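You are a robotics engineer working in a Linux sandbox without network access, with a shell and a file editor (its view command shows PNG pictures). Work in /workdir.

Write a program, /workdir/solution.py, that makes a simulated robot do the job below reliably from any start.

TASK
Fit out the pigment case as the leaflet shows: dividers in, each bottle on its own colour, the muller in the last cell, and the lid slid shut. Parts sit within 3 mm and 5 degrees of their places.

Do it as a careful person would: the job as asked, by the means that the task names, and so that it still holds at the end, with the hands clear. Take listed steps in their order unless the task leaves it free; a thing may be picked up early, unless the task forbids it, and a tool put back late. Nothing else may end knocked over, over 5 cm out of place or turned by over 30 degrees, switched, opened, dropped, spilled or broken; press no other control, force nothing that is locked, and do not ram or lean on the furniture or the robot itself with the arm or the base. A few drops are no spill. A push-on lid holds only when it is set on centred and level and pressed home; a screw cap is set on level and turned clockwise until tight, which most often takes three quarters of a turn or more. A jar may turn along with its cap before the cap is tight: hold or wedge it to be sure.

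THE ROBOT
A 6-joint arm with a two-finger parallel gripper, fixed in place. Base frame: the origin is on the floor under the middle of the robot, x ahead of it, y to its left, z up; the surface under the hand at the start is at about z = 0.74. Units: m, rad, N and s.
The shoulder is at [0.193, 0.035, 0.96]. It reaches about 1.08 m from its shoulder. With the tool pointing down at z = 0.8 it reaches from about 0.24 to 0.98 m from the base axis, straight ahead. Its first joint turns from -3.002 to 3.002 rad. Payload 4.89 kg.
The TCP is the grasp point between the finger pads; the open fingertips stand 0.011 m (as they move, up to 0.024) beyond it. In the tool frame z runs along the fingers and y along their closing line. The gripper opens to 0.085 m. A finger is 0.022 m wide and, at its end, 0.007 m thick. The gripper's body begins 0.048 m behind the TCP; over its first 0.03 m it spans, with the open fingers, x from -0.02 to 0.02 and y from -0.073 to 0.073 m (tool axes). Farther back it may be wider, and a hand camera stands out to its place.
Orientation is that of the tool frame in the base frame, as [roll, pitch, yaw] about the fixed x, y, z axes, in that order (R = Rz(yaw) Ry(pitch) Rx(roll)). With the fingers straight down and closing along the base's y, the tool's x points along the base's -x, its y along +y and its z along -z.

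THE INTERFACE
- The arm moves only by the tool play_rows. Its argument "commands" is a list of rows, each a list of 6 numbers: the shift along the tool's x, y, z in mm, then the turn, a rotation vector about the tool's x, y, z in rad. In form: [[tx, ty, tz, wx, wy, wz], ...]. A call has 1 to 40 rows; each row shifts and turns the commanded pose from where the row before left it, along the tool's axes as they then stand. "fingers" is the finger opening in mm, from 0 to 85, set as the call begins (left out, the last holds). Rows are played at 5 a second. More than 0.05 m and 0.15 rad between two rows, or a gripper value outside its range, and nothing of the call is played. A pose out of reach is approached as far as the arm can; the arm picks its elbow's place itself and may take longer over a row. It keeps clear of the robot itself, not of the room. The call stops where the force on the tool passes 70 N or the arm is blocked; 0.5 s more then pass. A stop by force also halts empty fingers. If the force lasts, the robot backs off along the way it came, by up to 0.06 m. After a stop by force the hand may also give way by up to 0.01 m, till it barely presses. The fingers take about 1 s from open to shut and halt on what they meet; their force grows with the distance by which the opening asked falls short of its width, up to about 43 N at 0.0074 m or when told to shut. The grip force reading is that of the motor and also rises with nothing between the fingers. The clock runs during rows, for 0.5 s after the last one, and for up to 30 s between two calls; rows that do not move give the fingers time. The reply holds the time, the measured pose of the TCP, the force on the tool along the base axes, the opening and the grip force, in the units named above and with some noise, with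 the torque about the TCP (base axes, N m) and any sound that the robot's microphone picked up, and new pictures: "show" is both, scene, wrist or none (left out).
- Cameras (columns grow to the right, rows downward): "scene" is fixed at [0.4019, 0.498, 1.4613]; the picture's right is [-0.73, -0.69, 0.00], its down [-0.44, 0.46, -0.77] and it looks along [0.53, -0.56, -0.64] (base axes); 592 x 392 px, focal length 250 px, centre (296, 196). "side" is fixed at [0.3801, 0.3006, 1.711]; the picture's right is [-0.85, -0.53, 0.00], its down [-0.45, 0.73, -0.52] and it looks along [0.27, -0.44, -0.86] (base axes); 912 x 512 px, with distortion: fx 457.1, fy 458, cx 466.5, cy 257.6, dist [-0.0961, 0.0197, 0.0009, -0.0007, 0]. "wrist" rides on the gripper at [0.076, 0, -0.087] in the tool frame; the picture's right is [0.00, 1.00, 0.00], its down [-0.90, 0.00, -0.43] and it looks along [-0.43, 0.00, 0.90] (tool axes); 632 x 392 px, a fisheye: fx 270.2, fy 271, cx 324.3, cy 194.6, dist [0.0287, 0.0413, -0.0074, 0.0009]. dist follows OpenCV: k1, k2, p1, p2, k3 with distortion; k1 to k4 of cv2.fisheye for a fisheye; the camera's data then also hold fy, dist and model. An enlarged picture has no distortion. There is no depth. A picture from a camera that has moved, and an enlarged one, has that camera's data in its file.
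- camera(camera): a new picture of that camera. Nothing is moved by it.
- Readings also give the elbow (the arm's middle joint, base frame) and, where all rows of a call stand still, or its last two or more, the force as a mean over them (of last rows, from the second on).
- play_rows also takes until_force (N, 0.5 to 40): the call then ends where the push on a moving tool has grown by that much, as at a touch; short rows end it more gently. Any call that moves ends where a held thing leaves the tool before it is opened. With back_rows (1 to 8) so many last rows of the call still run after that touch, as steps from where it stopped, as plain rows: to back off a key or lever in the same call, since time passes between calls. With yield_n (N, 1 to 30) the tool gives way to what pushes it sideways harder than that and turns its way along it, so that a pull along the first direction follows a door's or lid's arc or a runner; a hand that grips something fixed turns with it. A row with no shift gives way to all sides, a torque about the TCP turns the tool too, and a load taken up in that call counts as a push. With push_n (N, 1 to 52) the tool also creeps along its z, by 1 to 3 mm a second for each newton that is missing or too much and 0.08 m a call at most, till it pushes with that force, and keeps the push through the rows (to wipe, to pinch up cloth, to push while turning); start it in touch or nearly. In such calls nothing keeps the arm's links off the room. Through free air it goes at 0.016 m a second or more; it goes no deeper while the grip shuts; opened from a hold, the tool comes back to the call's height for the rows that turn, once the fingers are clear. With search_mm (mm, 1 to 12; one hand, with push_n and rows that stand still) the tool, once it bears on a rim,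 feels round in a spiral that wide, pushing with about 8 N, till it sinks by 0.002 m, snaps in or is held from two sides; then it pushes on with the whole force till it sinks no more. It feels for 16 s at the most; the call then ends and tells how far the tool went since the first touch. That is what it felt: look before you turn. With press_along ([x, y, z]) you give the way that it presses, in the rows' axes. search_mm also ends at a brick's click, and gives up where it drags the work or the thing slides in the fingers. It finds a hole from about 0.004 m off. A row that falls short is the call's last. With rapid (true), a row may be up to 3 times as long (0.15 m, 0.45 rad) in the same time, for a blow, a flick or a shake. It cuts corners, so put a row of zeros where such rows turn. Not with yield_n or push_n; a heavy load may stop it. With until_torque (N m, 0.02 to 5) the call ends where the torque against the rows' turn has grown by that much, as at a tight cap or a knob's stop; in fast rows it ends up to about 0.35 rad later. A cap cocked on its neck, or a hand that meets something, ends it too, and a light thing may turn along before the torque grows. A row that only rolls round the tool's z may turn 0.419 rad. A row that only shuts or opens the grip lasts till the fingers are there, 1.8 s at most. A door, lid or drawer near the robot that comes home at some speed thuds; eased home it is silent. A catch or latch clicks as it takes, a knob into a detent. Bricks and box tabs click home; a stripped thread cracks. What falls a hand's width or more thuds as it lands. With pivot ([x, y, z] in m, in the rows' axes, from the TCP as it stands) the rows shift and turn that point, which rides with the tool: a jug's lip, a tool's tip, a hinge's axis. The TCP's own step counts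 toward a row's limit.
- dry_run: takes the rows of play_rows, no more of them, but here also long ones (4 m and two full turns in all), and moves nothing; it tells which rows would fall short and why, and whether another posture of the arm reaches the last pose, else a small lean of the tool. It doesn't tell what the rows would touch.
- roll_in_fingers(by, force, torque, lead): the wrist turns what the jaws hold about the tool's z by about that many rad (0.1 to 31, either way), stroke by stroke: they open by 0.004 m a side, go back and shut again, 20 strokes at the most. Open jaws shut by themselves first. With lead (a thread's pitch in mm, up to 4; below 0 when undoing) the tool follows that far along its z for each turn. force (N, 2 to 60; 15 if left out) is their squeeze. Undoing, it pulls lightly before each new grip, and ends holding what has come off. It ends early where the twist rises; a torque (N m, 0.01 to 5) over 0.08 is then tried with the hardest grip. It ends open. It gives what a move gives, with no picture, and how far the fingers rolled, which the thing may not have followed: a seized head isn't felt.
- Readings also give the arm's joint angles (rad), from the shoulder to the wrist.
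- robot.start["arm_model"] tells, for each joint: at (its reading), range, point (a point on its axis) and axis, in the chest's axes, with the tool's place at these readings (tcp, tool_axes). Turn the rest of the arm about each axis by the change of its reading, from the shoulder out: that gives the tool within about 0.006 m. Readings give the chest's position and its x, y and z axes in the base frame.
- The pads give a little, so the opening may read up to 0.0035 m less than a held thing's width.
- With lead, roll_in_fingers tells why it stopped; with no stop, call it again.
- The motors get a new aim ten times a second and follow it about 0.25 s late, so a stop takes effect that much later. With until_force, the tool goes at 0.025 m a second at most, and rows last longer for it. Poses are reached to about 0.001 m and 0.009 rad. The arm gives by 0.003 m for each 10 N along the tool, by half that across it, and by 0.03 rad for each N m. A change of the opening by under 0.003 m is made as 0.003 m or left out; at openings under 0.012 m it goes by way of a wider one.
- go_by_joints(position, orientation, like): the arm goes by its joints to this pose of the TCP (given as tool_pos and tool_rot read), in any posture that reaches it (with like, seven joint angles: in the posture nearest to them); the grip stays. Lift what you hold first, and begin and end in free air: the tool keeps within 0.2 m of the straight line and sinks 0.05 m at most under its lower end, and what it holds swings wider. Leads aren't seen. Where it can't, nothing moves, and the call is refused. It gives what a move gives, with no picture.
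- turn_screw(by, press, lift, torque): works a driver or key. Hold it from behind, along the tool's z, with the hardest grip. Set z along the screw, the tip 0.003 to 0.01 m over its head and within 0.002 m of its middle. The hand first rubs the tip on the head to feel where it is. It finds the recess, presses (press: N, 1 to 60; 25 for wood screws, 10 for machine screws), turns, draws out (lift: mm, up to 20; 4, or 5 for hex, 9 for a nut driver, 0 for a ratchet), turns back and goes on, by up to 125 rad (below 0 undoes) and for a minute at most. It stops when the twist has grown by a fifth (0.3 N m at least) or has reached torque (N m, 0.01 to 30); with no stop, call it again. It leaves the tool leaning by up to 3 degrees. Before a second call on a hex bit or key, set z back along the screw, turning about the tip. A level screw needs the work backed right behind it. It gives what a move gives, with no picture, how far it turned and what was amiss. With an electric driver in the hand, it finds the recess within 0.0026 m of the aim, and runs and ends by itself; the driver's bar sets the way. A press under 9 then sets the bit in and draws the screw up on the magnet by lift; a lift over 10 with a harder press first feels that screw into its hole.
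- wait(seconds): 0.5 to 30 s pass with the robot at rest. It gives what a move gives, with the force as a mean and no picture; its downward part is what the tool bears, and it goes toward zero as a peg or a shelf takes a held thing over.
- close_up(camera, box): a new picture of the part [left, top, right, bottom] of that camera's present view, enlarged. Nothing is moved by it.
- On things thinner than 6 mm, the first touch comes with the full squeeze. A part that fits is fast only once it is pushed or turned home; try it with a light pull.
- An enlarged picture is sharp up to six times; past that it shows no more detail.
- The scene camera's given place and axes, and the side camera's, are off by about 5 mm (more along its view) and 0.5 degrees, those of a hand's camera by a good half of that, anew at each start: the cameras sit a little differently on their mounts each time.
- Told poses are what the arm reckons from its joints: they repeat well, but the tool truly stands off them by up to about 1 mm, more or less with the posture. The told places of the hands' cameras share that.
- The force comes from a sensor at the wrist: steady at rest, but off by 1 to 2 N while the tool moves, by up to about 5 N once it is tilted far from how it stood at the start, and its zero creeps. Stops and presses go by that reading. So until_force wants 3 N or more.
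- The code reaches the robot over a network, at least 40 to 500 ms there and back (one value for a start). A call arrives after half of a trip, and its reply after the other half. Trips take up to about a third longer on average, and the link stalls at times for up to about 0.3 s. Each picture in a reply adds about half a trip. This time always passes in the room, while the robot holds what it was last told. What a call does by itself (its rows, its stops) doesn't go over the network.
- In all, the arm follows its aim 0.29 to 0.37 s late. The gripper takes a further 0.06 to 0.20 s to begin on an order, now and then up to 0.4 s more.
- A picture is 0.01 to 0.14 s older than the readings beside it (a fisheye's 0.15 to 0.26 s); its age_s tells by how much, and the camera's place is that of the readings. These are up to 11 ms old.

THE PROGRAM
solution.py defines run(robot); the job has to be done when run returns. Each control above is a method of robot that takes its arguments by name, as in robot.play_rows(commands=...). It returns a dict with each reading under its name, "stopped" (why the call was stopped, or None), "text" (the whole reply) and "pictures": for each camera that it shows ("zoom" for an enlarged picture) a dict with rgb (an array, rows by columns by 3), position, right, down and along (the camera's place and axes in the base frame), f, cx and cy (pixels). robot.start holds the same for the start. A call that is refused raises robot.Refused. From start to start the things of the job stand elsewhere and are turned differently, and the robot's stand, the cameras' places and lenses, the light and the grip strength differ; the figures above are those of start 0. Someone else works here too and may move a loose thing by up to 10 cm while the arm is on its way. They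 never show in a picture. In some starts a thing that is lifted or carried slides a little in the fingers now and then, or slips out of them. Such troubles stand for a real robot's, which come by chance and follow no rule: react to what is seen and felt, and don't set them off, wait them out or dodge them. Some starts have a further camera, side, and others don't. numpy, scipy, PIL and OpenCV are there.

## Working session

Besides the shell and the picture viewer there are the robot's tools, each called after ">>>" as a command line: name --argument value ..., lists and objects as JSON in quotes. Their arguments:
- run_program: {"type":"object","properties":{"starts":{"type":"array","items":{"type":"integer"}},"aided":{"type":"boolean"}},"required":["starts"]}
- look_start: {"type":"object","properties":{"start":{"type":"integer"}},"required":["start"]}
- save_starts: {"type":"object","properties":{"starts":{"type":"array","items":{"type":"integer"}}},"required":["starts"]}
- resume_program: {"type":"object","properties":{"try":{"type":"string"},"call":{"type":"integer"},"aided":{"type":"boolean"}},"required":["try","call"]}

Start 0 reads:
time: 0.0
tool_pos: [0.3161, -0.4443, 1.0921]
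tool_rot: [3.141, 0.0, -3.14]
contact_force: [0.0, 0.0, 0.0]
ft_torque: [0.0, 0.0, 0.0]
finger_gap: 0.0851
finger_force: 0.0
joint angles: [-1.312, 0.016, 0.0, 1.686, 1.702, 1.571, -1.312]
elbow: [0.068, -0.0039, 1.385]
chest position: [-0.0001, -0.0, 0.9599]
chest axes: [[1.0, 0.0004, 0.0], [-0.0004, 1.0, 0.0], [0.0, 0.0, 1.0]]
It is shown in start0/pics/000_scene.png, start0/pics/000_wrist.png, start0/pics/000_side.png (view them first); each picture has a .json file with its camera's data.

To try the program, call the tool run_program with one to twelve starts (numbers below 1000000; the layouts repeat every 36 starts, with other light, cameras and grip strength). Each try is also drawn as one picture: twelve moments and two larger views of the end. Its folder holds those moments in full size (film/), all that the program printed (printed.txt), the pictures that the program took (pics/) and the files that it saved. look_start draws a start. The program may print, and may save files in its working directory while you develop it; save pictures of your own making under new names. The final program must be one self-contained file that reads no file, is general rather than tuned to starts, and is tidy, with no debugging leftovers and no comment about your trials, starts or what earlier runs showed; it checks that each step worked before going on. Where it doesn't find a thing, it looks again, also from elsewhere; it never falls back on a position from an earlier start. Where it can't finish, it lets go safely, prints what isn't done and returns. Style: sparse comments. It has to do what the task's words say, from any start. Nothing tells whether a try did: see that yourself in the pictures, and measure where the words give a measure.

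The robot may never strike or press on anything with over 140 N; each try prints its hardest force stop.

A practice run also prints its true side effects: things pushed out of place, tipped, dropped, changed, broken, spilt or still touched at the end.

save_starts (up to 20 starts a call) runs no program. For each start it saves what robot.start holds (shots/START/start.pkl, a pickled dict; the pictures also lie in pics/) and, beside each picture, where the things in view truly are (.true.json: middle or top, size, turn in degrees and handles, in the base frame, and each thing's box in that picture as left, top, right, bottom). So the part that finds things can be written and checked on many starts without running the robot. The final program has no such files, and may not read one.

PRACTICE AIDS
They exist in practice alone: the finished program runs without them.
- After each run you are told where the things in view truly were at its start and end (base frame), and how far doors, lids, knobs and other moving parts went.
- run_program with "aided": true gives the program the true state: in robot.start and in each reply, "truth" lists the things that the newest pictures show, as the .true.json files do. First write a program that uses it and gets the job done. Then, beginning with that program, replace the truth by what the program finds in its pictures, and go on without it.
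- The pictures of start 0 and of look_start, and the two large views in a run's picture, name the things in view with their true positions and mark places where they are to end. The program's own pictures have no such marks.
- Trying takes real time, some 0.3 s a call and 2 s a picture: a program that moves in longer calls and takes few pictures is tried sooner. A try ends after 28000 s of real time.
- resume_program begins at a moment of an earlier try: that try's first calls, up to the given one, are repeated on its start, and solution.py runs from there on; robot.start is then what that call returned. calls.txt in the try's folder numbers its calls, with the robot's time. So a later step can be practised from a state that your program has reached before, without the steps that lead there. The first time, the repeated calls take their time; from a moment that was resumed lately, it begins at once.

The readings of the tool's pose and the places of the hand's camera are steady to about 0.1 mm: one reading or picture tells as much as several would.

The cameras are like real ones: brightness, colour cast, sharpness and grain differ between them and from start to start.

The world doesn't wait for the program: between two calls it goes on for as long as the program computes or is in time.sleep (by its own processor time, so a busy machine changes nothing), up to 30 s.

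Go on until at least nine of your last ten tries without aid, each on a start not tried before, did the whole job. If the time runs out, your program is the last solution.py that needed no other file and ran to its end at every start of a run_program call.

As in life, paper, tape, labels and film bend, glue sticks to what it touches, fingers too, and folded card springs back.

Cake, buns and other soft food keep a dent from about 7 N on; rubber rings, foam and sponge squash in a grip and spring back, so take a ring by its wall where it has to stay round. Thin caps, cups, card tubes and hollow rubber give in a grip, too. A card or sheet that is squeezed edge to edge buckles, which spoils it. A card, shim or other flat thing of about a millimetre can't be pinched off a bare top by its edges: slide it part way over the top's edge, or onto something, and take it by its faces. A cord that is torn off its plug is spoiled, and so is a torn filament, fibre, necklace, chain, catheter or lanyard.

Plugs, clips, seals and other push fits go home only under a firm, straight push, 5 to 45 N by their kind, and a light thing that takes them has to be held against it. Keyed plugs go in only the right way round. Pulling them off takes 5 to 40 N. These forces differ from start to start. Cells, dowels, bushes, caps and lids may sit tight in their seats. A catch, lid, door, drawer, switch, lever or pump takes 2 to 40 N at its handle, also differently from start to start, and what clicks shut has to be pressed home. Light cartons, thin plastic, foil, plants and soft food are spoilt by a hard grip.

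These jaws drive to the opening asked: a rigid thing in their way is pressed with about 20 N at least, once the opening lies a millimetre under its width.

```bash
cd /workdir; ls -laR . | head -50; cat start0/pics/*.json; nproc; free -g; python3 -c "import cv2, scipy, numpy; print(cv2.__version__, scipy.__version__, numpy.__version__)"
```

```text
.:
total 16
drwxr-xr-x  4 agent agent 4096 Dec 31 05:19 .
drwxr-xr-x 22 root  root  4096 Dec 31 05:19 ..
drwxr-xr-x  2 agent agent 4096 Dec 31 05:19 pics
drwxr-xr-x  3 agent agent 4096 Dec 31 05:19 start0

./pics:
total 8
drwxr-xr-x 2 agent agent 4096 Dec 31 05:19 .
drwxr-xr-x 4 agent agent 4096 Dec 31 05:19 ..

./start0:
total 12
drwxr-xr-x 3 agent agent 4096 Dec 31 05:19 .
drwxr-xr-x 4 agent agent 4096 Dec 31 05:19 ..
drwxr-xr-x 2 agent agent 4096 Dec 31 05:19 pics

./start0/pics:
total 1304
drwxr-xr-x 2 agent agent   4096 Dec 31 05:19 .
drwxr-xr-x 3 agent agent   4096 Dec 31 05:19 ..
-rw-r--r-- 1 agent agent    198 Jan  1  1970 000_scene.json
-rw-r--r-- 1 agent agent 376278 Jan  1  1970 000_scene.png
-rw-r--r-- 1 agent agent    277 Jan  1  1970 000_side.json
-rw-r--r-- 1 agent agent 617195 Jan  1  1970 000_side.png
-rw-r--r-- 1 agent agent    271 Jan  1  1970 000_wrist.json
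-rw-r--r-- 1 agent agent 317431 Jan  1  1970 000_wrist.png
{"position": [0.4019, 0.498, 1.4613], "right": [-0.7255, -0.6882, 0.0], "down": [-0.4396, 0.4634, -0.7694], "along": [0.5295, -0.5582, -0.6387], "f": 249.9, "cx": 296.0, "cy": 196.0, "age_s": 0.065}{"position": [0.3801, 0.3006, 1.711], "right": [-0.8488, -0.5287, 0.0], "down": [-0.4529, 0.7272, -0.5159], "along": [0.2727, -0.4379, -0.8567], "f": 457.1, "cx": 466.5, "cy": 257.6, "fy": 458.0, "dist": [-0.0961, 0.0197, 0.0009, -0.0007, 0], "model": "radial", "age_s": 0.102}{"position": [0.2397, -0.4444, 1.179], "right": [-0.0011, 1.0, 0.0004], "down": [0.9024, 0.0008, 0.4307], "along": [0.4307, 0.0008, -0.9024], "f": 270.2, "cx": 324.3, "cy": 194.6, "fy": 271.0, "dist": [0.0287, 0.0413, -0.0074, 0.0009], "model": "fisheye", "age_s": 0.247}2
               total        used        free      shared  buff/cache   available
Mem:               3           0           3           0           0           3
Swap:              0           0           0
4.12.0 1.16.1 2.3.5
```

View /workdir/start0/pics/000_scene.png

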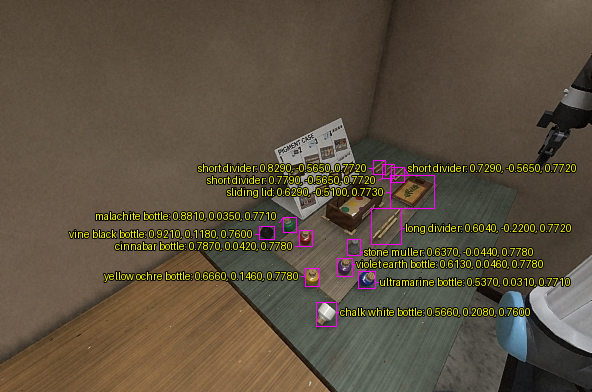

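View /workdir/start0/pics/000_wrist.png

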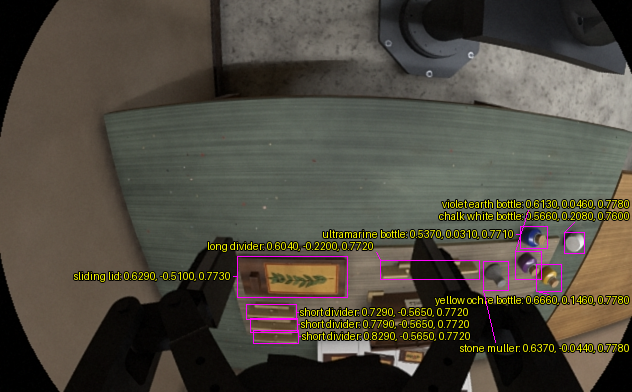

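View /workdir/start0/pics/000_side.png

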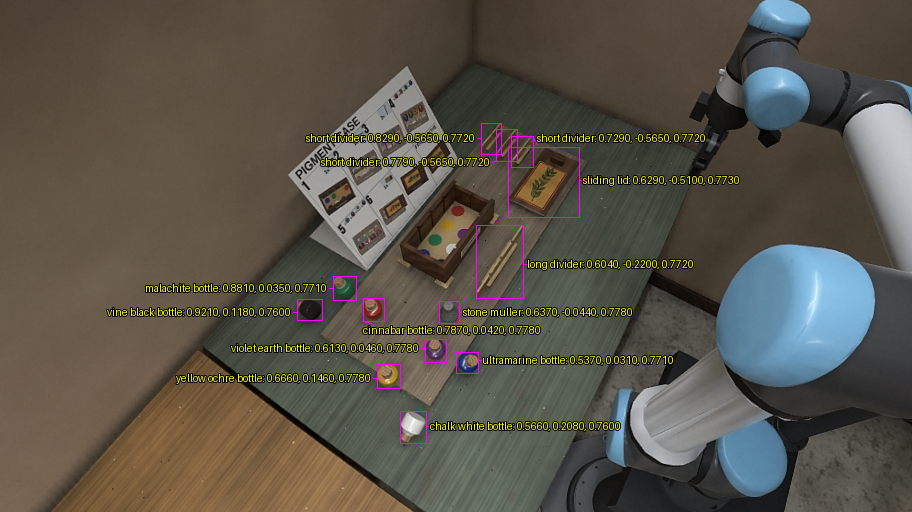

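>>> save_starts --starts '[0,1,2,3,4,5,6,7,8,9,10,11,12,13,14,15,16,17,18,19]'

```text
shots/0: start.pkl, pics/000_scene.true.json, pics/000_wrist.true.json, pics/000_side.true.json
shots/1: start.pkl, pics/000_scene.true.json, pics/000_wrist.true.json, pics/000_side.true.json
shots/2: start.pkl, pics/000_scene.true.json, pics/000_wrist.true.json, pics/000_side.true.json
shots/3: start.pkl, pics/000_scene.true.json, pics/000_wrist.true.json, pics/000_side.true.json
shots/4: start.pkl, pics/000_scene.true.json, pics/000_wrist.true.json, pics/000_side.true.json
shots/5: start.pkl, pics/000_scene.true.json, pics/000_wrist.true.json, pics/000_side.true.json
shots/6: start.pkl, pics/000_scene.true.json, pics/000_wrist.true.json, pics/000_side.true.json
shots/7: start.pkl, pics/000_scene.true.json, pics/000_wrist.true.json, pics/000_side.true.json
shots/8: start.pkl, pics/000_scene.true.json, pics/000_wrist.true.json, pics/000_side.true.json
shots/9: start.pkl, pics/000_scene.true.json, pics/000_wrist.true.json, pics/000_side.true.json
shots/10: start.pkl, pics/000_scene.true.json, pics/000_wrist.true.json, pics/000_side.true.json
shots/11: start.pkl, pics/000_scene.true.json, pics/000_wrist.true.json, pics/000_side.true.json
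shots/12: start.pkl, pics/000_scene.true.json, pics/000_wrist.true.json, pics/000_side.true.json
shots/13: start.pkl, pics/000_scene.true.json, pics/000_wrist.true.json, pics/000_side.true.json
shots/14: start.pkl, pics/000_scene.true.json, pics/000_wrist.true.json, pics/000_side.true.json
shots/15: start.pkl, pics/000_scene.true.json, pics/000_wrist.true.json, pics/000_side.true.json
shots/16: start.pkl, pics/000_scene.true.json, pics/000_wrist.true.json, pics/000_side.true.json
shots/17: start.pkl, pics/000_scene.true.json, pics/000_wrist.true.json, pics/000_side.true.json
shots/18: start.pkl, pics/000_scene.true.json, pics/000_wrist.true.json, pics/000_side.true.json
shots/19: start.pkl, pics/000_scene.true.json, pics/000_wrist.true.json, pics/000_side.true.json
```

>>> look_start --start 1

```text
time: 0.0
tool_pos: [0.5544, 0.0819, 1.1153]
tool_rot: [-3.142, 0.002, -3.14]
contact_force: [0.0, 0.0, 0.0]
ft_torque: [0.0, 0.0, 0.0]
finger_gap: 0.0853
finger_force: 0.2
joint angles: [-0.106, -0.019, 0.0, 1.662, 1.642, 1.571, -0.108]
elbow: [0.052, 0.0079, 1.3851]
chest position: [-0.0001, -0.0001, 0.96]
chest axes: [[1.0, 0.0004, 0.0], [-0.0004, 1.0, 0.0], [0.0, 0.0, 1.0]]
pictures: runs/002_start1/pics/000_scene.png, runs/002_start1/pics/000_wrist.png, runs/002_start1/pics/000_side.png
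```

>>> save_starts --starts '[20,21,22,23,24,25,26,27,28,29,30,31,32,33,34,35,36,37,38,39]'

```text
shots/20: start.pkl, pics/000_scene.true.json, pics/000_wrist.true.json, pics/000_side.true.json
shots/21: start.pkl, pics/000_scene.true.json, pics/000_wrist.true.json, pics/000_side.true.json
shots/22: start.pkl, pics/000_scene.true.json, pics/000_wrist.true.json, pics/000_side.true.json
shots/23: start.pkl, pics/000_scene.true.json, pics/000_wrist.true.json, pics/000_side.true.json
shots/24: start.pkl, pics/000_scene.true.json, pics/000_wrist.true.json, pics/000_side.true.json
shots/25: start.pkl, pics/000_scene.true.json, pics/000_wrist.true.json, pics/000_side.true.json
shots/26: start.pkl, pics/000_scene.true.json, pics/000_wrist.true.json, pics/000_side.true.json
shots/27: start.pkl, pics/000_scene.true.json, pics/000_wrist.true.json, pics/000_side.true.json
shots/28: start.pkl, pics/000_scene.true.json, pics/000_wrist.true.json, pics/000_side.true.json
shots/29: start.pkl, pics/000_scene.true.json, pics/000_wrist.true.json, pics/000_side.true.json
shots/30: start.pkl, pics/000_scene.true.json, pics/000_wrist.true.json, pics/000_side.true.json
shots/31: start.pkl, pics/000_scene.true.json, pics/000_wrist.true.json, pics/000_side.true.json
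shots/32: start.pkl, pics/000_scene.true.json, pics/000_wrist.true.json, pics/000_side.true.json
shots/33: start.pkl, pics/000_scene.true.json, pics/000_wrist.true.json, pics/000_side.true.json
shots/34: start.pkl, pics/000_scene.true.json, pics/000_wrist.true.json, pics/000_side.true.json
shots/35: start.pkl, pics/000_scene.true.json, pics/000_wrist.true.json, pics/000_side.true.json
shots/36: start.pkl, pics/000_scene.true.json, pics/000_wrist.true.json, pics/000_side.true.json
shots/37: start.pkl, pics/000_scene.true.json, pics/000_wrist.true.json, pics/000_side.true.json
shots/38: start.pkl, pics/000_scene.true.json, pics/000_wrist.true.json, pics/000_side.true.json
shots/39: start.pkl, pics/000_scene.true.json, pics/000_wrist.true.json, pics/000_side.true.json
```

```bash
cd /workdir; cat shots/0/pics/000_side.true.json; echo; python3 -c "
import pickle
s=pickle.load(open('shots/0/start.pkl','rb'))
for k,v in s.items():
    if k=='pictures':
        for c,p in v.items(): print(c,{a:(b if a!='rgb' else b.shape) for a,b in p.items()})
    else: print(k,v)
"
```

```text
{"time_s": 0.0, "things": [{"name": "long divider", "centre": [0.604, -0.22, 0.772], "size": [0.214, 0.005, 0.034], "yaw": -90.0, "tilt": 0, "foot_top_z": [0.755, 0.789], "box": [476, 225, 523, 298]}, {"name": "short divider", "centre": [0.829, -0.565, 0.772], "size": [0.108, 0.005, 0.034], "yaw": -90.0, "tilt": 0, "foot_top_z": [0.755, 0.789], "box": [481, 123, 501, 154]}, {"name": "short divider", "centre": [0.779, -0.565, 0.772], "size": [0.108, 0.005, 0.034], "yaw": -90.0, "tilt": 0, "foot_top_z": [0.755, 0.789], "box": [496, 129, 517, 161]}, {"name": "short divider", "centre": [0.729, -0.565, 0.772], "size": [0.108, 0.005, 0.034], "yaw": -90.0, "tilt": 0, "foot_top_z": [0.755, 0.789], "box": [511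, 136, 533, 167]}, {"name": "ultramarine bottle", "centre": [0.537, 0.031, 0.771], "size": [0.044, 0.044, 0.052], "yaw": 8.0, "tilt": 22, "foot_top_z": [0.738, 0.805], "box": [456, 352, 478, 373]}, {"name": "malachite bottle", "centre": [0.881, 0.035, 0.771], "size": [0.044, 0.044, 0.052], "yaw": -120.0, "tilt": 21, "foot_top_z": [0.736, 0.806], "box": [333, 276, 356, 300]}, {"name": "yellow ochre bottle", "centre": [0.666, 0.146, 0.778], "size": [0.044, 0.044, 0.052], "yaw": -141.0, "tilt": 0, "foot_top_z": [0.752, 0.804], "box": [377, 364, 400, 388]}, {"name": "cinnabar bottle", "centre": [0.787, 0.042, 0.778], "size": [0.044, 0.044, 0.052], "yaw": -86.0, "tilt": 0, "foot_top_z": [0.752, 0.804], "box": [363, 298, 384, 321]}, {"name": "vine black bottle", "centre": [0.921, 0.118, 0.76], "size": [0.044, 0.044, 0.052], "yaw": -101.0, "tilt": 113, "foot_top_z": [0.723, 0.798], "box": [297, 299, 322, 320]}, {"name": "chalk white bottle", "centre": [0.566, 0.208, 0.76], "size": [0.044, 0.044, 0.052], "yaw": 170.0, "tilt": 113, "foot_top_z": [0.723, 0.798], "box": [400, 411, 426, 443]}, {"name": "violet earth bottle", "centre": [0.613, 0.046, 0.778], "size": [0.044, 0.044, 0.052], "yaw": 155.0, "tilt": 0, "foot_top_z": [0.752, 0.804], "box": [425, 339, 446, 362]}, {"name": "stone muller", "centre": [0.637, -0.044, 0.778], "size": [0.044, 0.044, 0.052], "yaw": 69.0, "tilt": 0, "foot_top_z": [0.752, 0.804], "box": [439, 301, 459, 323]}, {"name": "sliding lid", "centre": [0.629, -0.51, 0.773], "size": [0.222, 0.108, 0.026], "yaw": -90.0, "tilt": 0, "foot_top_z": [0.76, 0.786], "box": [508, 147, 579, 217]}]}
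stopped None
text time: 0.0
tool_pos: [0.3161, -0.4443, 1.0921]
tool_rot: [3.141, 0.0, -3.14]
contact_force: [0.0, 0.0, 0.0]
ft_torque: [0.0, 0.0, 0.0]
finger_gap: 0.0851
finger_force: 0.0
joint angles: [-1.312, 0.016, 0.0, 1.686, 1.702, 1.571, -1.312]
elbow: [0.068, -0.0039, 1.385]
chest position: [-0.0001, -0.0, 0.9599]
chest axes: [[1.0, 0.0004, 0.0], [-0.0004, 1.0, 0.0], [0.0, 0.0, 1.0]]
time 0.0
tool_pos [0.3161, -0.4443, 1.0921]
tool_rot [3.141, 0.0, -3.14]
contact_force [0.0, 0.0, 0.0]
ft_torque [0.0, 0.0, 0.0]
finger_gap 0.0851
finger_force 0.0
joint angles [-1.312, 0.016, 0.0, 1.686, 1.702, 1.571, -1.312]
elbow [0.068, -0.0039, 1.385]
chest position [-0.0001, -0.0, 0.9599]
chest axes [[1.0, 0.0004, 0.0], [-0.0004, 1.0, 0.0], [0.0, 0.0, 1.0]]
scene {'position': array([0.4019, 0.498 , 1.4613]), 'right': array([-0.7255, -0.6882,  0.    ]), 'down': array([-0.4396,  0.4634, -0.7694]), 'along': array([ 0.5295, -0.5582, -0.6387]), 'f': 249.9, 'cx': 296.0, 'cy': 196.0, 'age_s': 0.065, 'rgb': (392, 592, 3)}
wrist {'position': array([ 0.2397, -0.4444,  1.179 ]), 'right': array([-1.1e-03,  1.0e+00,  4.0e-04]), 'down': array([9.024e-01, 8.000e-04, 4.307e-01]), 'along': array([ 4.307e-01,  8.000e-04, -9.024e-01]), 'f': 270.2, 'cx': 324.3, 'cy': 194.6, 'fy': 271.0, 'dist': array([ 0.0287,  0.0413, -0.0074,  0.0009]), 'model': 'fisheye', 'age_s': 0.247, 'rgb': (392, 632, 3)}
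side {'position': array([0.3801, 0.3006, 1.711 ]), 'right': array([-0.8488, -0.5287,  0.    ]), 'down': array([-0.4529,  0.7272, -0.5159]), 'along': array([ 0.2727, -0.4379, -0.8567]), 'f': 457.1, 'cx': 466.5, 'cy': 257.6, 'fy': 458.0, 'dist': array([-0.0961,  0.0197,  0.0009, -0.0007,  0.    ]), 'model': 'radial', 'age_s': 0.102, 'rgb': (512, 912, 3)}
arm_model {'at': [-1.31249, 0.01501, 0.0, 1.68581, 1.70117, 1.57115, -1.31301], 'range': [[-2.96706, 2.96706], [-1.65806, 1.95477], [0.0, 0.0], [0.03491, 2.86234], [-1.15192, 4.76475], [-2.96706, 2.96706], [-3.05433, 3.05433]], 'point': [[0.06, 0.0, 0.0], [0.1934, 0.0353, 0.0], [0.1934, 0.0353, 0.0], [0.0684, -0.0043, 0.425], [0.1677, -0.3801, 0.3741], [0.2905, -0.3477, 0.3741], [0.316, -0.4444, 0.2742]], 'axis': [[0.0, 0.0, 1.0], [0.9668, 0.2555, 0.0], [0.0, 0.0, 0.0], [0.9668, 0.2555, 0.0], [-0.9668, -0.2555, 0.0], [-0.2555, 0.9668, -0.0004], [-0.0003, -0.0005, -1.0]], 'slides': [False, False, False, False, False, False, False], 'tcp': [0.3159, -0.4445, 0.1321], 'tool_axes': [[-1.0, -0.0006, 0.0003], [-0.0006, 1.0, -0.0005], [-0.0003, -0.0005, -1.0]]}
```

View /workdir/runs/002_start1/pics/000_side.png

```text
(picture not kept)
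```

```bash
cd /workdir; cat > tab.py <<'E'
import json,pickle,glob
for s in range(40):
    st=pickle.load(open(f'shots/{s}/start.pkl','rb'))
    T={}
    for f in glob.glob(f'shots/{s}/pics/*.true.json'):
        for t in json.load(open(f))['things']:
            T[(t['name'],tuple(t['centre']))]=t
    print('==',s,st['tool_pos'],st['tool_rot'],list(st['pictures']),st['chest position'])
    print('   ',' | '.join(f"{t['name'][:5]} {t['centre']} y{t['yaw']:.0f}" for t in T.values() if 'div' in t['name'] or 'lid' in t['name']))
    print('   ',' | '.join(f"{t['name'][:4]} {t['centre'][0]:.2f},{t['centre'][1]:.2f},{t['centre'][2]:.3f} t{t['tilt']}" for t in T.values() if not('div' in t['name'] or 'lid' in t['name'])))
E
python3 tab.py
```

```text
== 0 [0.3161, -0.4443, 1.0921] [3.141, 0.0, -3.14] ['scene', 'wrist', 'side'] [-0.0001, -0.0, 0.9599]
    long  [0.604, -0.22, 0.772] y-90 | short [0.829, -0.565, 0.772] y-90 | short [0.779, -0.565, 0.772] y-90 | short [0.729, -0.565, 0.772] y-90 | slidi [0.629, -0.51, 0.773] y-90
    ultr 0.54,0.03,0.771 t22 | mala 0.88,0.04,0.771 t21 | yell 0.67,0.15,0.778 t0 | cinn 0.79,0.04,0.778 t0 | vine 0.92,0.12,0.760 t113 | chal 0.57,0.21,0.760 t113 | viol 0.61,0.05,0.778 t0 | ston 0.64,-0.04,0.778 t0
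== 1 [0.5544, 0.0819, 1.1153] [-3.142, 0.002, -3.14] ['scene', 'wrist', 'side'] [-0.0001, -0.0001, 0.96]
    long  [0.654, -0.17, 0.772] y-90 | short [0.879, -0.515, 0.772] y-90 | short [0.829, -0.515, 0.772] y-90 | short [0.779, -0.515, 0.772] y-90 | slidi [0.679, -0.46, 0.773] y-90
    ultr 0.55,0.11,0.760 t113 | mala 0.86,0.01,0.778 t0 | yell 0.90,0.15,0.778 t0 | cinn 0.59,-0.22,0.771 t22 | vine 0.70,0.04,0.778 t0 | chal 0.63,0.03,0.778 t0 | viol 0.70,0.19,0.778 t0 | ston 0.79,0.02,0.778 t0
== 2 [0.5236, -0.1022, 1.0286] [3.142, 0.0, 3.141] ['scene', 'wrist', 'side'] [-0.0, 0.0, 0.96]
    long  [0.704, -0.27, 0.772] y-90 | short [0.929, -0.615, 0.772] y-90 | short [0.879, -0.615, 0.772] y-90 | short [0.829, -0.615, 0.772] y-90 | slidi [0.729, -0.56, 0.773] y-90
    ultr 0.64,-0.31,0.771 t20 | mala 0.73,-0.09,0.778 t0 | yell 0.61,-0.14,0.761 t92 | cinn 0.64,0.12,0.771 t20 | vine 0.92,0.09,0.778 t0 | chal 0.77,0.09,0.778 t0 | viol 0.95,-0.02,0.778 t0 | ston 0.84,0.05,0.778 t0 | pigm 0.85,-0.27,0.790 t0
== 3 [0.5536, 0.0849, 1.0511] [3.142, 0.0, 3.142] ['scene', 'wrist', 'side'] [-0.0001, -0.0001, 0.96]
    long  [0.704, -0.17, 0.772] y-90 | short [0.929, -0.515, 0.772] y-90 | short [0.879, -0.515, 0.772] y-90 | short [0.829, -0.515, 0.772] y-90 | slidi [0.729, -0.46, 0.773] y-90
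    ultr 0.61,0.16,0.761 t92 | mala 0.83,0.11,0.778 t0 | yell 0.80,0.26,0.760 t113 | cinn 0.68,0.01,0.778 t0 | vine 0.87,0.19,0.778 t0 | chal 0.74,0.09,0.778 t0 | viol 0.95,0.06,0.778 t0 | ston 0.76,0.01,0.778 t0
== 4 [0.3652, -0.2937, 1.1138] [-3.14, 0.0, -3.14] ['scene', 'wrist', 'side'] [0.0001, 0.0001, 0.96]
    long  [0.554, -0.17, 0.772] y-90 | short [0.779, -0.515, 0.772] y-90 | short [0.729, -0.515, 0.772] y-90 | short [0.679, -0.515, 0.772] y-90 | slidi [0.579, -0.46, 0.773] y-90
    ultr 0.60,0.01,0.778 t0 | mala 0.64,0.14,0.778 t0 | yell 0.54,-0.02,0.778 t0 | cinn 0.49,-0.23,0.771 t22 | vine 0.51,0.10,0.778 t0 | chal 0.79,0.19,0.778 t0 | viol 0.76,0.09,0.778 t0 | ston 0.45,0.20,0.757 t106
== 5 [0.4281, -0.3326, 1.0328] [-3.142, 0.0, 3.141] ['scene', 'wrist', 'side'] [0.0, -0.0001, 0.9599]
    long  [0.654, -0.22, 0.772] y-90 | short [0.879, -0.565, 0.772] y-90 | short [0.829, -0.565, 0.772] y-90 | short [0.779, -0.565, 0.772] y-90 | slidi [0.679, -0.51, 0.773] y-90
    ultr 0.56,0.02,0.761 t92 | mala 0.87,0.21,0.760 t113 | yell 0.79,0.10,0.778 t0 | cinn 0.56,-0.13,0.760 t113 | vine 0.77,-0.04,0.778 t0 | chal 0.55,-0.05,0.760 t113 | viol 0.91,0.04,0.778 t0 | ston 0.61,0.14,0.778 t0 | pigm 0.76,-0.25,0.752 t0
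== 6 [0.0318, -0.4507, 1.0538] [3.141, 0.002, -3.14] ['scene', 'wrist', 'side'] [0.0, 0.0002, 0.96]
    long  [0.378, -0.477, 0.772] y-135 | short [0.293, -0.88, 0.772] y-135 | short [0.257, -0.844, 0.772] y-135 | short [0.222, -0.809, 0.772] y-135 | slidi [0.19, -0.699, 0.773] y-135
    ultr 0.52,-0.33,0.778 t0 | mala 0.63,-0.49,0.778 t0 | yell 0.61,-0.19,0.778 t0 | cinn 0.56,-0.43,0.778 t0 | vine 0.73,-0.52,0.771 t21 | chal 0.51,-0.20,0.760 t113 | viol 0.77,-0.43,0.778 t0 | ston 0.64,-0.38,0.778 t0
== 7 [0.2909, -0.4758, 1.0585] [-3.141, 0.0, 3.141] ['scene', 'wrist', 'side'] [-0.0, -0.0, 0.96]
    long  [0.604, -0.17, 0.772] y-90 | short [0.829, -0.515, 0.772] y-90 | short [0.779, -0.515, 0.772] y-90 | short [0.729, -0.515, 0.772] y-90 | slidi [0.629, -0.46, 0.773] y-90
    ultr 0.51,0.03,0.760 t113 | mala 0.81,0.01,0.778 t0 | yell 0.88,0.10,0.771 t22 | cinn 0.66,0.03,0.778 t0 | vine 0.73,-0.01,0.778 t0 | chal 0.65,0.25,0.761 t92 | viol 0.72,0.18,0.778 t0 | ston 0.88,0.20,0.771 t20
== 8 [0.403, -0.4519, 1.0819] [3.136, 0.005, 3.138] ['scene', 'wrist', 'side'] [-0.0001, -0.0, 0.9599]
    long  [0.554, -0.12, 0.772] y-90 | short [0.779, -0.465, 0.772] y-90 | short [0.729, -0.465, 0.772] y-90 | short [0.679, -0.465, 0.772] y-90 | slidi [0.579, -0.41, 0.773] y-90
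    ultr 0.52,0.13,0.778 t0 | mala 0.60,0.11,0.778 t0 | yell 0.69,0.30,0.761 t92 | cinn 0.55,0.05,0.778 t0 | vine 0.83,0.24,0.771 t22 | chal 0.57,0.23,0.778 t0 | viol 0.80,0.16,0.778 t0 | ston 0.69,0.15,0.778 t0
== 9 [0.2017, -0.5278, 1.0227] [3.141, 0.0, 3.142] ['scene', 'wrist', 'side'] [0.0, -0.0001, 0.9599]
    long  [0.413, -0.512, 0.772] y-135 | short [0.328, -0.915, 0.772] y-135 | short [0.293, -0.88, 0.772] y-135 | short [0.257, -0.844, 0.772] y-135 | slidi [0.226, -0.735, 0.773] y-135
    ultr 0.69,-0.37,0.778 t0 | mala 0.51,-0.26,0.760 t113 | yell 0.60,-0.23,0.772 t23 | cinn 0.65,-0.51,0.778 t0 | vine 0.64,-0.42,0.778 t0 | chal 0.55,-0.39,0.778 t0 | viol 0.78,-0.53,0.771 t21 | ston 0.79,-0.33,0.772 t24 | pigm 0.47,-0.61,0.752 t0 | pigm 0.52,-0.61,0.790 t0
== 10 [0.5765, -0.2653, 1.1191] [-3.14, 0.0, -3.14] ['scene', 'wrist', 'side'] [0.0001, -0.0002, 0.9599]
    long  [0.704, -0.12, 0.772] y-90 | short [0.929, -0.465, 0.772] y-90 | short [0.879, -0.465, 0.772] y-90 | short [0.829, -0.465, 0.772] y-90 | slidi [0.729, -0.41, 0.773] y-90
    ultr 0.60,0.19,0.760 t113 | mala 0.98,0.16,0.771 t21 | yell 0.82,0.31,0.760 t113 | cinn 0.74,0.22,0.778 t0 | vine 0.86,0.12,0.778 t0 | chal 0.94,0.24,0.778 t0 | viol 0.74,-0.11,0.778 t0 | ston 0.67,0.07,0.778 t0
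== 11 [-0.0056, -0.5599, 1.1179] [3.142, 0.0, 3.142] ['scene', 'wrist', 'side'] [-0.0002, 0.0001, 0.9597]
    long  [0.413, -0.512, 0.772] y-135 | short [0.328, -0.915, 0.772] y-135 | short [0.293, -0.88, 0.772] y-135 | short [0.257, -0.844, 0.772] y-135 | slidi [0.226, -0.735, 0.773] y-135
    ultr 0.53,-0.37,0.778 t0 | mala 0.68,-0.32,0.778 t0 | yell 0.74,-0.39,0.778 t0 | cinn 0.60,-0.48,0.778 t0 | vine 0.81,-0.43,0.778 t0 | chal 0.63,-0.28,0.778 t0 | viol 0.74,-0.48,0.778 t0 | ston 0.68,-0.41,0.778 t0
== 12 [0.5499, 0.1083, 1.0352] [3.142, 0.0, -3.139] ['scene', 'wrist', 'side'] [0.0001, -0.0001, 0.9601]
    long  [0.604, -0.27, 0.772] y-90 | short [0.829, -0.615, 0.772] y-90 | short [0.779, -0.615, 0.772] y-90 | short [0.729, -0.615, 0.772] y-90 | slidi [0.629, -0.56, 0.773] y-90
    ultr 0.64,-0.28,0.778 t0 | mala 0.88,0.07,0.771 t22 | yell 0.92,-0.03,0.760 t113 | cinn 0.50,0.06,0.760 t113 | vine 0.73,0.05,0.778 t0 | chal 0.63,0.02,0.778 t0 | viol 0.60,-0.05,0.778 t0 | ston 0.79,-0.07,0.778 t0
== 13 [0.5234, 0.2005, 1.0308] [3.141, 0.0, -3.142] ['scene', 'wrist', 'side'] [-0.0001, -0.0, 0.9601]
    long  [0.704, -0.17, 0.772] y-90 | short [0.929, -0.515, 0.772] y-90 | short [0.879, -0.515, 0.772] y-90 | short [0.829, -0.515, 0.772] y-90 | slidi [0.729, -0.46, 0.773] y-90
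    ultr 0.73,0.00,0.778 t0 | mala 0.91,0.01,0.778 t0 | yell 0.79,0.25,0.761 t92 | cinn 0.75,0.08,0.778 t0 | vine 0.91,0.22,0.771 t22 | chal 0.70,0.17,0.778 t0 | viol 0.89,0.12,0.778 t0 | ston 0.83,0.01,0.778 t0
== 14 [0.3909, -0.2588, 1.0619] [-3.142, 0.0, -3.14] ['scene', 'wrist', 'side'] [-0.0001, -0.0001, 0.9599]
    long  [0.704, -0.27, 0.772] y-90 | short [0.929, -0.615, 0.772] y-90 | short [0.879, -0.615, 0.772] y-90 | short [0.829, -0.615, 0.772] y-90 | slidi [0.729, -0.56, 0.773] y-90
    ultr 0.69,-0.09,0.778 t0 | mala 0.81,0.09,0.778 t0 | yell 0.61,0.07,0.761 t92 | cinn 0.60,-0.18,0.760 t113 | vine 0.88,0.04,0.778 t0 | chal 0.77,-0.09,0.778 t0 | viol 0.88,-0.03,0.778 t0 | ston 0.78,-0.02,0.778 t0
== 15 [0.3704, -0.2986, 1.0971] [-3.142, 0.0, -3.14] ['scene', 'wrist', 'side'] [0.0001, 0.0, 0.9599]
    long  [0.704, -0.12, 0.772] y-90 | short [0.929, -0.465, 0.772] y-90 | short [0.879, -0.465, 0.772] y-90 | short [0.829, -0.465, 0.772] y-90 | slidi [0.729, -0.41, 0.773] y-90
    ultr 0.60,0.11,0.760 t113 | mala 0.86,0.04,0.778 t0 | yell 0.82,0.30,0.761 t92 | cinn 0.79,0.06,0.778 t0 | vine 0.93,0.24,0.778 t0 | chal 0.72,0.24,0.778 t0 | viol 0.92,0.13,0.778 t0 | ston 0.80,0.18,0.778 t0
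== 16 [0.5943, 0.0079, 1.04] [-3.141, 0.0, 3.14] ['scene', 'wrist', 'side'] [-0.0001, -0.0, 0.96]
    long  [0.604, -0.22, 0.772] y-90 | short [0.829, -0.565, 0.772] y-90 | short [0.779, -0.565, 0.772] y-90 | short [0.729, -0.565, 0.772] y-90 | slidi [0.629, -0.51, 0.773] y-90
    ultr 0.57,-0.06,0.778 t0 | mala 0.79,-0.04,0.778 t0 | yell 0.58,0.01,0.778 t0 | cinn 0.60,0.13,0.778 t0 | vine 0.80,0.13,0.778 t0 | chal 0.64,-0.00,0.778 t0 | viol 0.69,0.13,0.778 t0 | ston 0.54,-0.17,0.771 t21 | pigm 0.75,-0.22,0.790 t0 | pigm 0.71,-0.25,0.752 t0
== 17 [0.5603, 0.0119, 1.101] [-3.142, 0.0, -3.142] ['scene', 'wrist', 'side'] [0.0002, 0.0001, 0.9601]
    long  [0.604, -0.27, 0.772] y-90 | short [0.829, -0.615, 0.772] y-90 | short [0.779, -0.615, 0.772] y-90 | short [0.729, -0.615, 0.772] y-90 | slidi [0.629, -0.56, 0.773] y-90
    ultr 0.54,-0.31,0.771 t23 | mala 0.64,-0.04,0.778 t0 | yell 0.51,0.05,0.760 t113 | cinn 0.66,0.05,0.778 t0 | vine 0.82,0.10,0.778 t0 | chal 0.73,0.06,0.778 t0 | viol 0.56,-0.11,0.778 t0 | ston 0.82,-0.03,0.778 t0
== 18 [0.4324, -0.2079, 1.0683] [-3.14, -0.002, -3.14] ['scene', 'wrist', 'side'] [0.0001, 0.0001, 0.9601]
    long  [0.604, -0.22, 0.772] y-90 | short [0.829, -0.565, 0.772] y-90 | short [0.779, -0.565, 0.772] y-90 | short [0.729, -0.565, 0.772] y-90 | slidi [0.629, -0.51, 0.773] y-90
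    ultr 0.51,-0.03,0.761 t92 | mala 0.57,0.21,0.760 t113 | yell 0.77,0.11,0.778 t0 | cinn 0.64,-0.07,0.778 t0 | vine 0.91,0.13,0.761 t92 | chal 0.60,0.05,0.778 t0 | viol 0.84,0.03,0.778 t0 | ston 0.72,0.04,0.778 t0 | pigm 0.71,-0.25,0.752 t0 | pigm 0.75,-0.22,0.790 t0
== 19 [0.4529, -0.1246, 1.0854] [3.141, 0.0, -3.14] ['scene', 'wrist', 'side'] [0.0001, -0.0, 0.9599]
    long  [0.554, -0.22, 0.772] y-90 | short [0.779, -0.565, 0.772] y-90 | short [0.729, -0.565, 0.772] y-90 | short [0.679, -0.565, 0.772] y-90 | slidi [0.579, -0.51, 0.773] y-90
    ultr 0.45,-0.15,0.760 t113 | mala 0.58,0.04,0.778 t0 | yell 0.74,0.09,0.778 t0 | cinn 0.46,-0.01,0.761 t92 | vine 0.78,0.17,0.772 t23 | chal 0.68,-0.06,0.778 t0 | viol 0.61,0.20,0.761 t92 | ston 0.78,-0.02,0.778 t0 | pigm 0.70,-0.22,0.790 t0 | pigm 0.66,-0.25,0.752 t0
== 20 [0.5975, -0.0761, 1.0246] [-3.141, 0.0, -3.141] ['scene', 'wrist', 'side'] [0.0, -0.0002, 0.9599]
    long  [0.704, -0.17, 0.772] y-90 | short [0.929, -0.515, 0.772] y-90 | short [0.879, -0.515, 0.772] y-90 | short [0.829, -0.515, 0.772] y-90 | slidi [0.729, -0.46, 0.773] y-90
    ultr 0.66,0.18,0.778 t0 | mala 0.74,0.07,0.778 t0 | yell 0.83,0.17,0.778 t0 | cinn 0.64,0.05,0.772 t24 | vine 0.85,-0.01,0.778 t0 | chal 0.86,0.07,0.778 t0 | viol 0.98,0.10,0.771 t22 | ston 0.74,0.00,0.778 t0 | pigm 0.85,-0.17,0.790 t0 | pigm 0.81,-0.20,0.752 t0
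== 21 [0.551, 0.1044, 1.1152] [-3.142, 0.001, 3.141] ['scene', 'wrist', 'side'] [0.0002, -0.0, 0.9601]
    long  [0.704, -0.12, 0.772] y-90 | short [0.929, -0.465, 0.772] y-90 | short [0.879, -0.465, 0.772] y-90 | short [0.829, -0.465, 0.772] y-90 | slidi [0.729, -0.41, 0.773] y-90
    ultr 0.88,0.13,0.778 t0 | mala 0.64,-0.02,0.772 t24 | yell 0.75,0.22,0.778 t0 | cinn 0.75,0.14,0.778 t0 | vine 0.67,0.12,0.778 t0 | chal 0.92,0.20,0.778 t0 | viol 0.71,0.05,0.778 t0 | ston 0.84,0.21,0.778 t0
== 22 [0.548, -0.1867, 1.0808] [-3.141, 0.0, -3.14] ['scene', 'wrist', 'side'] [-0.0, 0.0001, 0.9601]
    long  [0.704, -0.17, 0.772] y-90 | short [0.929, -0.515, 0.772] y-90 | short [0.879, -0.515, 0.772] y-90 | short [0.829, -0.515, 0.772] y-90 | slidi [0.729, -0.46, 0.773] y-90
    ultr 0.70,0.08,0.778 t0 | mala 0.94,0.18,0.778 t0 | yell 0.78,-0.01,0.778 t0 | cinn 0.75,-0.22,0.778 t0 | vine 0.68,0.18,0.778 t0 | chal 0.71,-0.02,0.778 t0 | viol 0.90,0.07,0.778 t0 | ston 0.77,0.20,0.778 t0 | pigm 0.81,-0.20,0.752 t0 | pigm 0.85,-0.17,0.790 t0
== 23 [0.5713, 0.1537, 1.0751] [3.141, 0.0, -3.141] ['scene', 'wrist', 'side'] [-0.0001, -0.0001, 0.9599]
    long  [0.441, 0.342, 0.772] y-45 | short [0.844, 0.257, 0.772] y-45 | short [0.809, 0.222, 0.772] y-45 | short [0.774, 0.187, 0.772] y-45 | slidi [0.664, 0.155, 0.773] y-45
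    ultr 0.47,0.62,0.778 t0 | mala 0.41,0.57,0.778 t0 | yell 0.41,0.68,0.778 t0 | cinn 0.19,0.50,0.771 t21 | vine 0.28,0.68,0.778 t0 | chal 0.26,0.59,0.778 t0 | viol 0.31,0.35,0.761 t92 | ston 0.33,0.48,0.778 t0 | pigm 0.54,0.40,0.752 t0 | pigm 0.54,0.45,0.790 t0
== 24 [0.498, -0.1928, 1.0395] [-3.14, 0.0, -3.14] ['scene', 'wrist', 'side'] [0.0002, 0.0003, 0.96]
    long  [0.654, -0.22, 0.772] y-90 | short [0.879, -0.565, 0.772] y-90 | short [0.829, -0.565, 0.772] y-90 | short [0.779, -0.565, 0.772] y-90 | slidi [0.679, -0.51, 0.773] y-90
    ultr 0.59,0.11,0.771 t22 | mala 0.71,0.07,0.778 t0 | yell 0.80,0.13,0.778 t0 | cinn 0.77,-0.00,0.778 t0 | vine 0.93,0.15,0.771 t22 | chal 0.66,-0.01,0.778 t0 | viol 0.97,0.04,0.760 t113 | ston 0.85,-0.05,0.778 t0 | pigm 0.76,-0.25,0.752 t0 | pigm 0.80,-0.22,0.790 t0
== 25 [0.4108, -0.2983, 1.0454] [3.142, 0.0, -3.141] ['scene', 'wrist', 'side'] [-0.0, 0.0001, 0.96]
    long  [0.704, -0.12, 0.772] y-90 | short [0.929, -0.465, 0.772] y-90 | short [0.879, -0.465, 0.772] y-90 | short [0.829, -0.465, 0.772] y-90 | slidi [0.729, -0.41, 0.773] y-90
    ultr 0.60,0.21,0.760 t113 | mala 0.89,0.12,0.778 t0 | yell 0.81,0.19,0.778 t0 | cinn 0.64,0.10,0.771 t22 | vine 0.74,0.05,0.778 t0 | chal 0.73,0.17,0.778 t0 | viol 1.01,0.14,0.760 t113 | ston 0.96,0.24,0.778 t0
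== 26 [0.4779, -0.1668, 1.0158] [-3.142, 0.0, -3.14] ['scene', 'wrist', 'side'] [-0.0, 0.0002, 0.9598]
    long  [0.704, -0.12, 0.772] y-90 | short [0.929, -0.465, 0.772] y-90 | short [0.879, -0.465, 0.772] y-90 | short [0.829, -0.465, 0.772] y-90 | slidi [0.729, -0.41, 0.773] y-90
    ultr 0.61,-0.09,0.761 t92 | mala 0.66,0.11,0.778 t0 | yell 0.88,0.13,0.778 t0 | cinn 0.81,0.14,0.778 t0 | vine 0.85,0.25,0.778 t0 | chal 0.61,0.22,0.761 t92 | viol 0.72,0.03,0.778 t0 | ston 0.88,0.06,0.778 t0 | pigm 0.81,-0.15,0.752 t0 | pigm 0.85,-0.12,0.790 t0
== 27 [0.5099, 0.206, 1.0683] [3.141, 0.0, 3.142] ['scene', 'wrist', 'side'] [0.0, -0.0, 0.9599]
    long  [0.441, 0.342, 0.772] y-45 | short [0.844, 0.257, 0.772] y-45 | short [0.809, 0.222, 0.772] y-45 | short [0.774, 0.187, 0.772] y-45 | slidi [0.664, 0.155, 0.773] y-45
    ultr 0.21,0.48,0.771 t22 | mala 0.30,0.71,0.778 t0 | yell 0.33,0.61,0.778 t0 | cinn 0.23,0.61,0.778 t0 | vine 0.30,0.80,0.761 t92 | chal 0.26,0.38,0.760 t113 | viol 0.44,0.68,0.778 t0 | ston 0.34,0.50,0.778 t0 | pigm 0.54,0.40,0.752 t0 | pigm 0.54,0.45,0.790 t0
== 28 [0.1215, 0.5307, 1.0552] [3.14, 0.002, -3.134] ['scene', 'wrist', 'side'] [-0.0002, -0.0001, 0.96]
    long  [0.547, 0.448, 0.772] y-45 | short [0.95, 0.363, 0.772] y-45 | short [0.915, 0.328, 0.772] y-45 | short [0.88, 0.293, 0.772] y-45 | slidi [0.77, 0.261, 0.773] y-45
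    ultr 0.29,0.65,0.778 t0 | mala 0.36,0.78,0.778 t0 | yell 0.45,0.82,0.778 t0 | cinn 0.42,0.68,0.778 t0 | vine 0.40,0.57,0.778 t0 | chal 0.33,0.70,0.778 t0 | viol 0.54,0.81,0.778 t0 | ston 0.49,0.42,0.772 t23
== 29 [0.4347, -0.01, 1.0115] [-3.14, 0.002, -3.14] ['scene', 'wrist', 'side'] [-0.0002, 0.0, 0.9601]
    long  [0.754, -0.07, 0.772] y-90 | short [0.979, -0.415, 0.772] y-90 | short [0.929, -0.415, 0.772] y-90 | short [0.879, -0.415, 0.772] y-90 | slidi [0.779, -0.36, 0.773] y-90
    ultr 0.85,0.20,0.778 t0 | mala 0.96,0.11,0.778 t0 | yell 0.87,0.32,0.771 t22 | cinn 0.66,-0.15,0.761 t92 | vine 0.95,0.29,0.778 t0 | chal 0.78,0.29,0.778 t0 | viol 0.95,0.20,0.778 t0 | ston 0.69,0.20,0.772 t22
== 30 [0.3911, -0.2889, 1.0811] [-3.141, 0.0, -3.142] ['scene', 'wrist', 'side'] [-0.0001, -0.0, 0.9599]
    long  [0.654, -0.12, 0.772] y-90 | short [0.879, -0.465, 0.772] y-90 | short [0.829, -0.465, 0.772] y-90 | short [0.779, -0.465, 0.772] y-90 | slidi [0.679, -0.41, 0.773] y-90
    ultr 0.55,0.02,0.760 t113 | mala 0.88,0.12,0.778 t0 | yell 0.90,0.27,0.771 t22 | cinn 0.69,0.06,0.778 t0 | vine 0.96,0.20,0.760 t113 | chal 0.59,0.15,0.772 t23 | viol 0.67,0.22,0.778 t0 | ston 0.79,0.11,0.778 t0
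== 31 [0.6054, -0.0722, 1.0838] [3.141, 0.0, -3.142] ['scene', 'wrist', 'side'] [0.0, -0.0002, 0.9601]
    long  [0.654, -0.17, 0.772] y-90 | short [0.879, -0.515, 0.772] y-90 | short [0.829, -0.515, 0.772] y-90 | short [0.779, -0.515, 0.772] y-90 | slidi [0.679, -0.46, 0.773] y-90
    ultr 0.62,0.02,0.778 t0 | mala 0.86,0.01,0.778 t0 | yell 0.75,0.15,0.778 t0 | cinn 0.77,0.02,0.778 t0 | vine 0.86,0.22,0.771 t21 | chal 0.64,0.17,0.778 t0 | viol 0.90,0.07,0.778 t0 | ston 0.77,0.09,0.778 t0 | pigm 0.80,-0.17,0.790 t0 | pigm 0.76,-0.20,0.752 t0
== 32 [0.4246, -0.2957, 1.109] [-3.141, 0.002, 3.142] ['scene', 'wrist', 'side'] [0.0001, -0.0, 0.9599]
    long  [0.704, -0.12, 0.772] y-90 | short [0.929, -0.465, 0.772] y-90 | short [0.879, -0.465, 0.772] y-90 | short [0.829, -0.465, 0.772] y-90 | slidi [0.729, -0.41, 0.773] y-90
    ultr 0.73,0.14,0.778 t0 | mala 0.91,0.06,0.778 t0 | yell 0.67,0.19,0.778 t0 | cinn 0.68,0.06,0.778 t0 | vine 0.75,0.23,0.778 t0 | chal 0.98,0.21,0.771 t22 | viol 0.89,0.16,0.778 t0 | ston 0.83,0.08,0.778 t0
== 33 [0.5741, 0.1793, 1.0935] [3.142, 0.0, 3.14] ['scene', 'wrist', 'side'] [0.0001, -0.0, 0.9599]
    long  [0.654, -0.12, 0.772] y-90 | short [0.879, -0.465, 0.772] y-90 | short [0.829, -0.465, 0.772] y-90 | short [0.779, -0.465, 0.772] y-90 | slidi [0.679, -0.41, 0.773] y-90
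    ultr 0.68,0.03,0.778 t0 | mala 0.79,0.05,0.778 t0 | yell 0.66,0.10,0.778 t0 | cinn 0.55,0.26,0.760 t113 | vine 0.86,0.27,0.772 t23 | chal 0.69,0.20,0.778 t0 | viol 0.89,0.18,0.778 t0 | ston 0.59,-0.02,0.772 t25
== 34 [0.4374, -0.1891, 1.0482] [-3.14, -0.001, -3.14] ['scene', 'wrist', 'side'] [-0.0001, 0.0, 0.96]
    long  [0.654, -0.12, 0.772] y-90 | short [0.879, -0.465, 0.772] y-90 | short [0.829, -0.465, 0.772] y-90 | short [0.779, -0.465, 0.772] y-90 | slidi [0.679, -0.41, 0.773] y-90
    ultr 0.59,0.15,0.771 t22 | mala 0.78,0.05,0.778 t0 | yell 0.67,0.12,0.778 t0 | cinn 0.70,0.04,0.778 t0 | vine 0.85,0.30,0.761 t92 | chal 0.78,0.21,0.778 t0 | viol 0.90,0.13,0.778 t0 | ston 0.61,-0.06,0.778 t0 | pigm 0.76,-0.15,0.752 t0
== 35 [0.5524, -0.0062, 1.113] [-3.142, 0.0, 3.142] ['scene', 'wrist', 'side'] [0.0001, -0.0002, 0.9599]
    long  [0.704, -0.12, 0.772] y-90 | short [0.929, -0.465, 0.772] y-90 | short [0.879, -0.465, 0.772] y-90 | short [0.829, -0.465, 0.772] y-90 | slidi [0.729, -0.41, 0.773] y-90
    ultr 0.73,0.08,0.778 t0 | mala 0.78,0.14,0.778 t0 | yell 0.85,0.21,0.778 t0 | cinn 0.81,0.04,0.778 t0 | vine 0.93,0.30,0.761 t92 | chal 0.68,0.24,0.778 t0 | viol 0.76,0.21,0.778 t0 | ston 0.66,0.17,0.778 t0
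== 36 [0.2951, -0.3848, 1.0475] [3.141, 0.0, 3.142] ['scene', 'wrist', 'side'] [-0.0, -0.0001, 0.9601]
    long  [0.604, -0.22, 0.772] y-90 | short [0.829, -0.565, 0.772] y-90 | short [0.779, -0.565, 0.772] y-90 | short [0.729, -0.565, 0.772] y-90 | slidi [0.629, -0.51, 0.773] y-90
    ultr 0.54,0.03,0.771 t22 | mala 0.88,0.04,0.771 t21 | yell 0.67,0.15,0.778 t0 | cinn 0.79,0.04,0.778 t0 | vine 0.92,0.12,0.760 t113 | chal 0.57,0.21,0.760 t113 | viol 0.61,0.05,0.778 t0 | ston 0.64,-0.04,0.778 t0
== 37 [0.4561, -0.1854, 1.117] [3.14, 0.002, 3.138] ['scene', 'wrist', 'side'] [0.0, 0.0001, 0.9601]
    long  [0.654, -0.17, 0.772] y-90 | short [0.879, -0.515, 0.772] y-90 | short [0.829, -0.515, 0.772] y-90 | short [0.779, -0.515, 0.772] y-90 | slidi [0.679, -0.46, 0.773] y-90
    ultr 0.55,0.11,0.760 t113 | mala 0.86,0.01,0.778 t0 | yell 0.90,0.15,0.778 t0 | cinn 0.59,-0.22,0.771 t22 | vine 0.70,0.04,0.778 t0 | chal 0.63,0.03,0.778 t0 | viol 0.70,0.19,0.778 t0 | ston 0.79,0.02,0.778 t0
== 38 [0.4888, -0.1883, 1.0365] [-3.14, 0.0, -3.14] ['scene', 'wrist', 'side'] [-0.0001, 0.0, 0.96]
    long  [0.704, -0.27, 0.772] y-90 | short [0.929, -0.615, 0.772] y-90 | short [0.879, -0.615, 0.772] y-90 | short [0.829, -0.615, 0.772] y-90 | slidi [0.729, -0.56, 0.773] y-90
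    ultr 0.64,-0.31,0.771 t20 | mala 0.73,-0.09,0.778 t0 | yell 0.61,-0.14,0.761 t92 | cinn 0.64,0.12,0.771 t20 | vine 0.92,0.09,0.778 t0 | chal 0.77,0.09,0.778 t0 | viol 0.95,-0.02,0.778 t0 | ston 0.84,0.05,0.778 t0 | pigm 0.81,-0.30,0.752 t0 | pigm 0.85,-0.27,0.790 t0
== 39 [0.6297, -0.1098, 1.0343] [3.142, 0.0, -3.14] ['scene', 'wrist', 'side'] [-0.0001, -0.0002, 0.9601]
    long  [0.704, -0.17, 0.772] y-90 | short [0.929, -0.515, 0.772] y-90 | short [0.879, -0.515, 0.772] y-90 | short [0.829, -0.515, 0.772] y-90 | slidi [0.729, -0.46, 0.773] y-90
    ultr 0.61,0.16,0.761 t92 | mala 0.83,0.11,0.778 t0 | yell 0.80,0.26,0.760 t113 | cinn 0.68,0.01,0.778 t0 | vine 0.87,0.19,0.778 t0 | chal 0.74,0.09,0.778 t0 | viol 0.95,0.06,0.778 t0 | ston 0.76,0.01,0.778 t0 | pigm 0.85,-0.17,0.790 t0 | pigm 0.81,-0.20,0.752 t0
```

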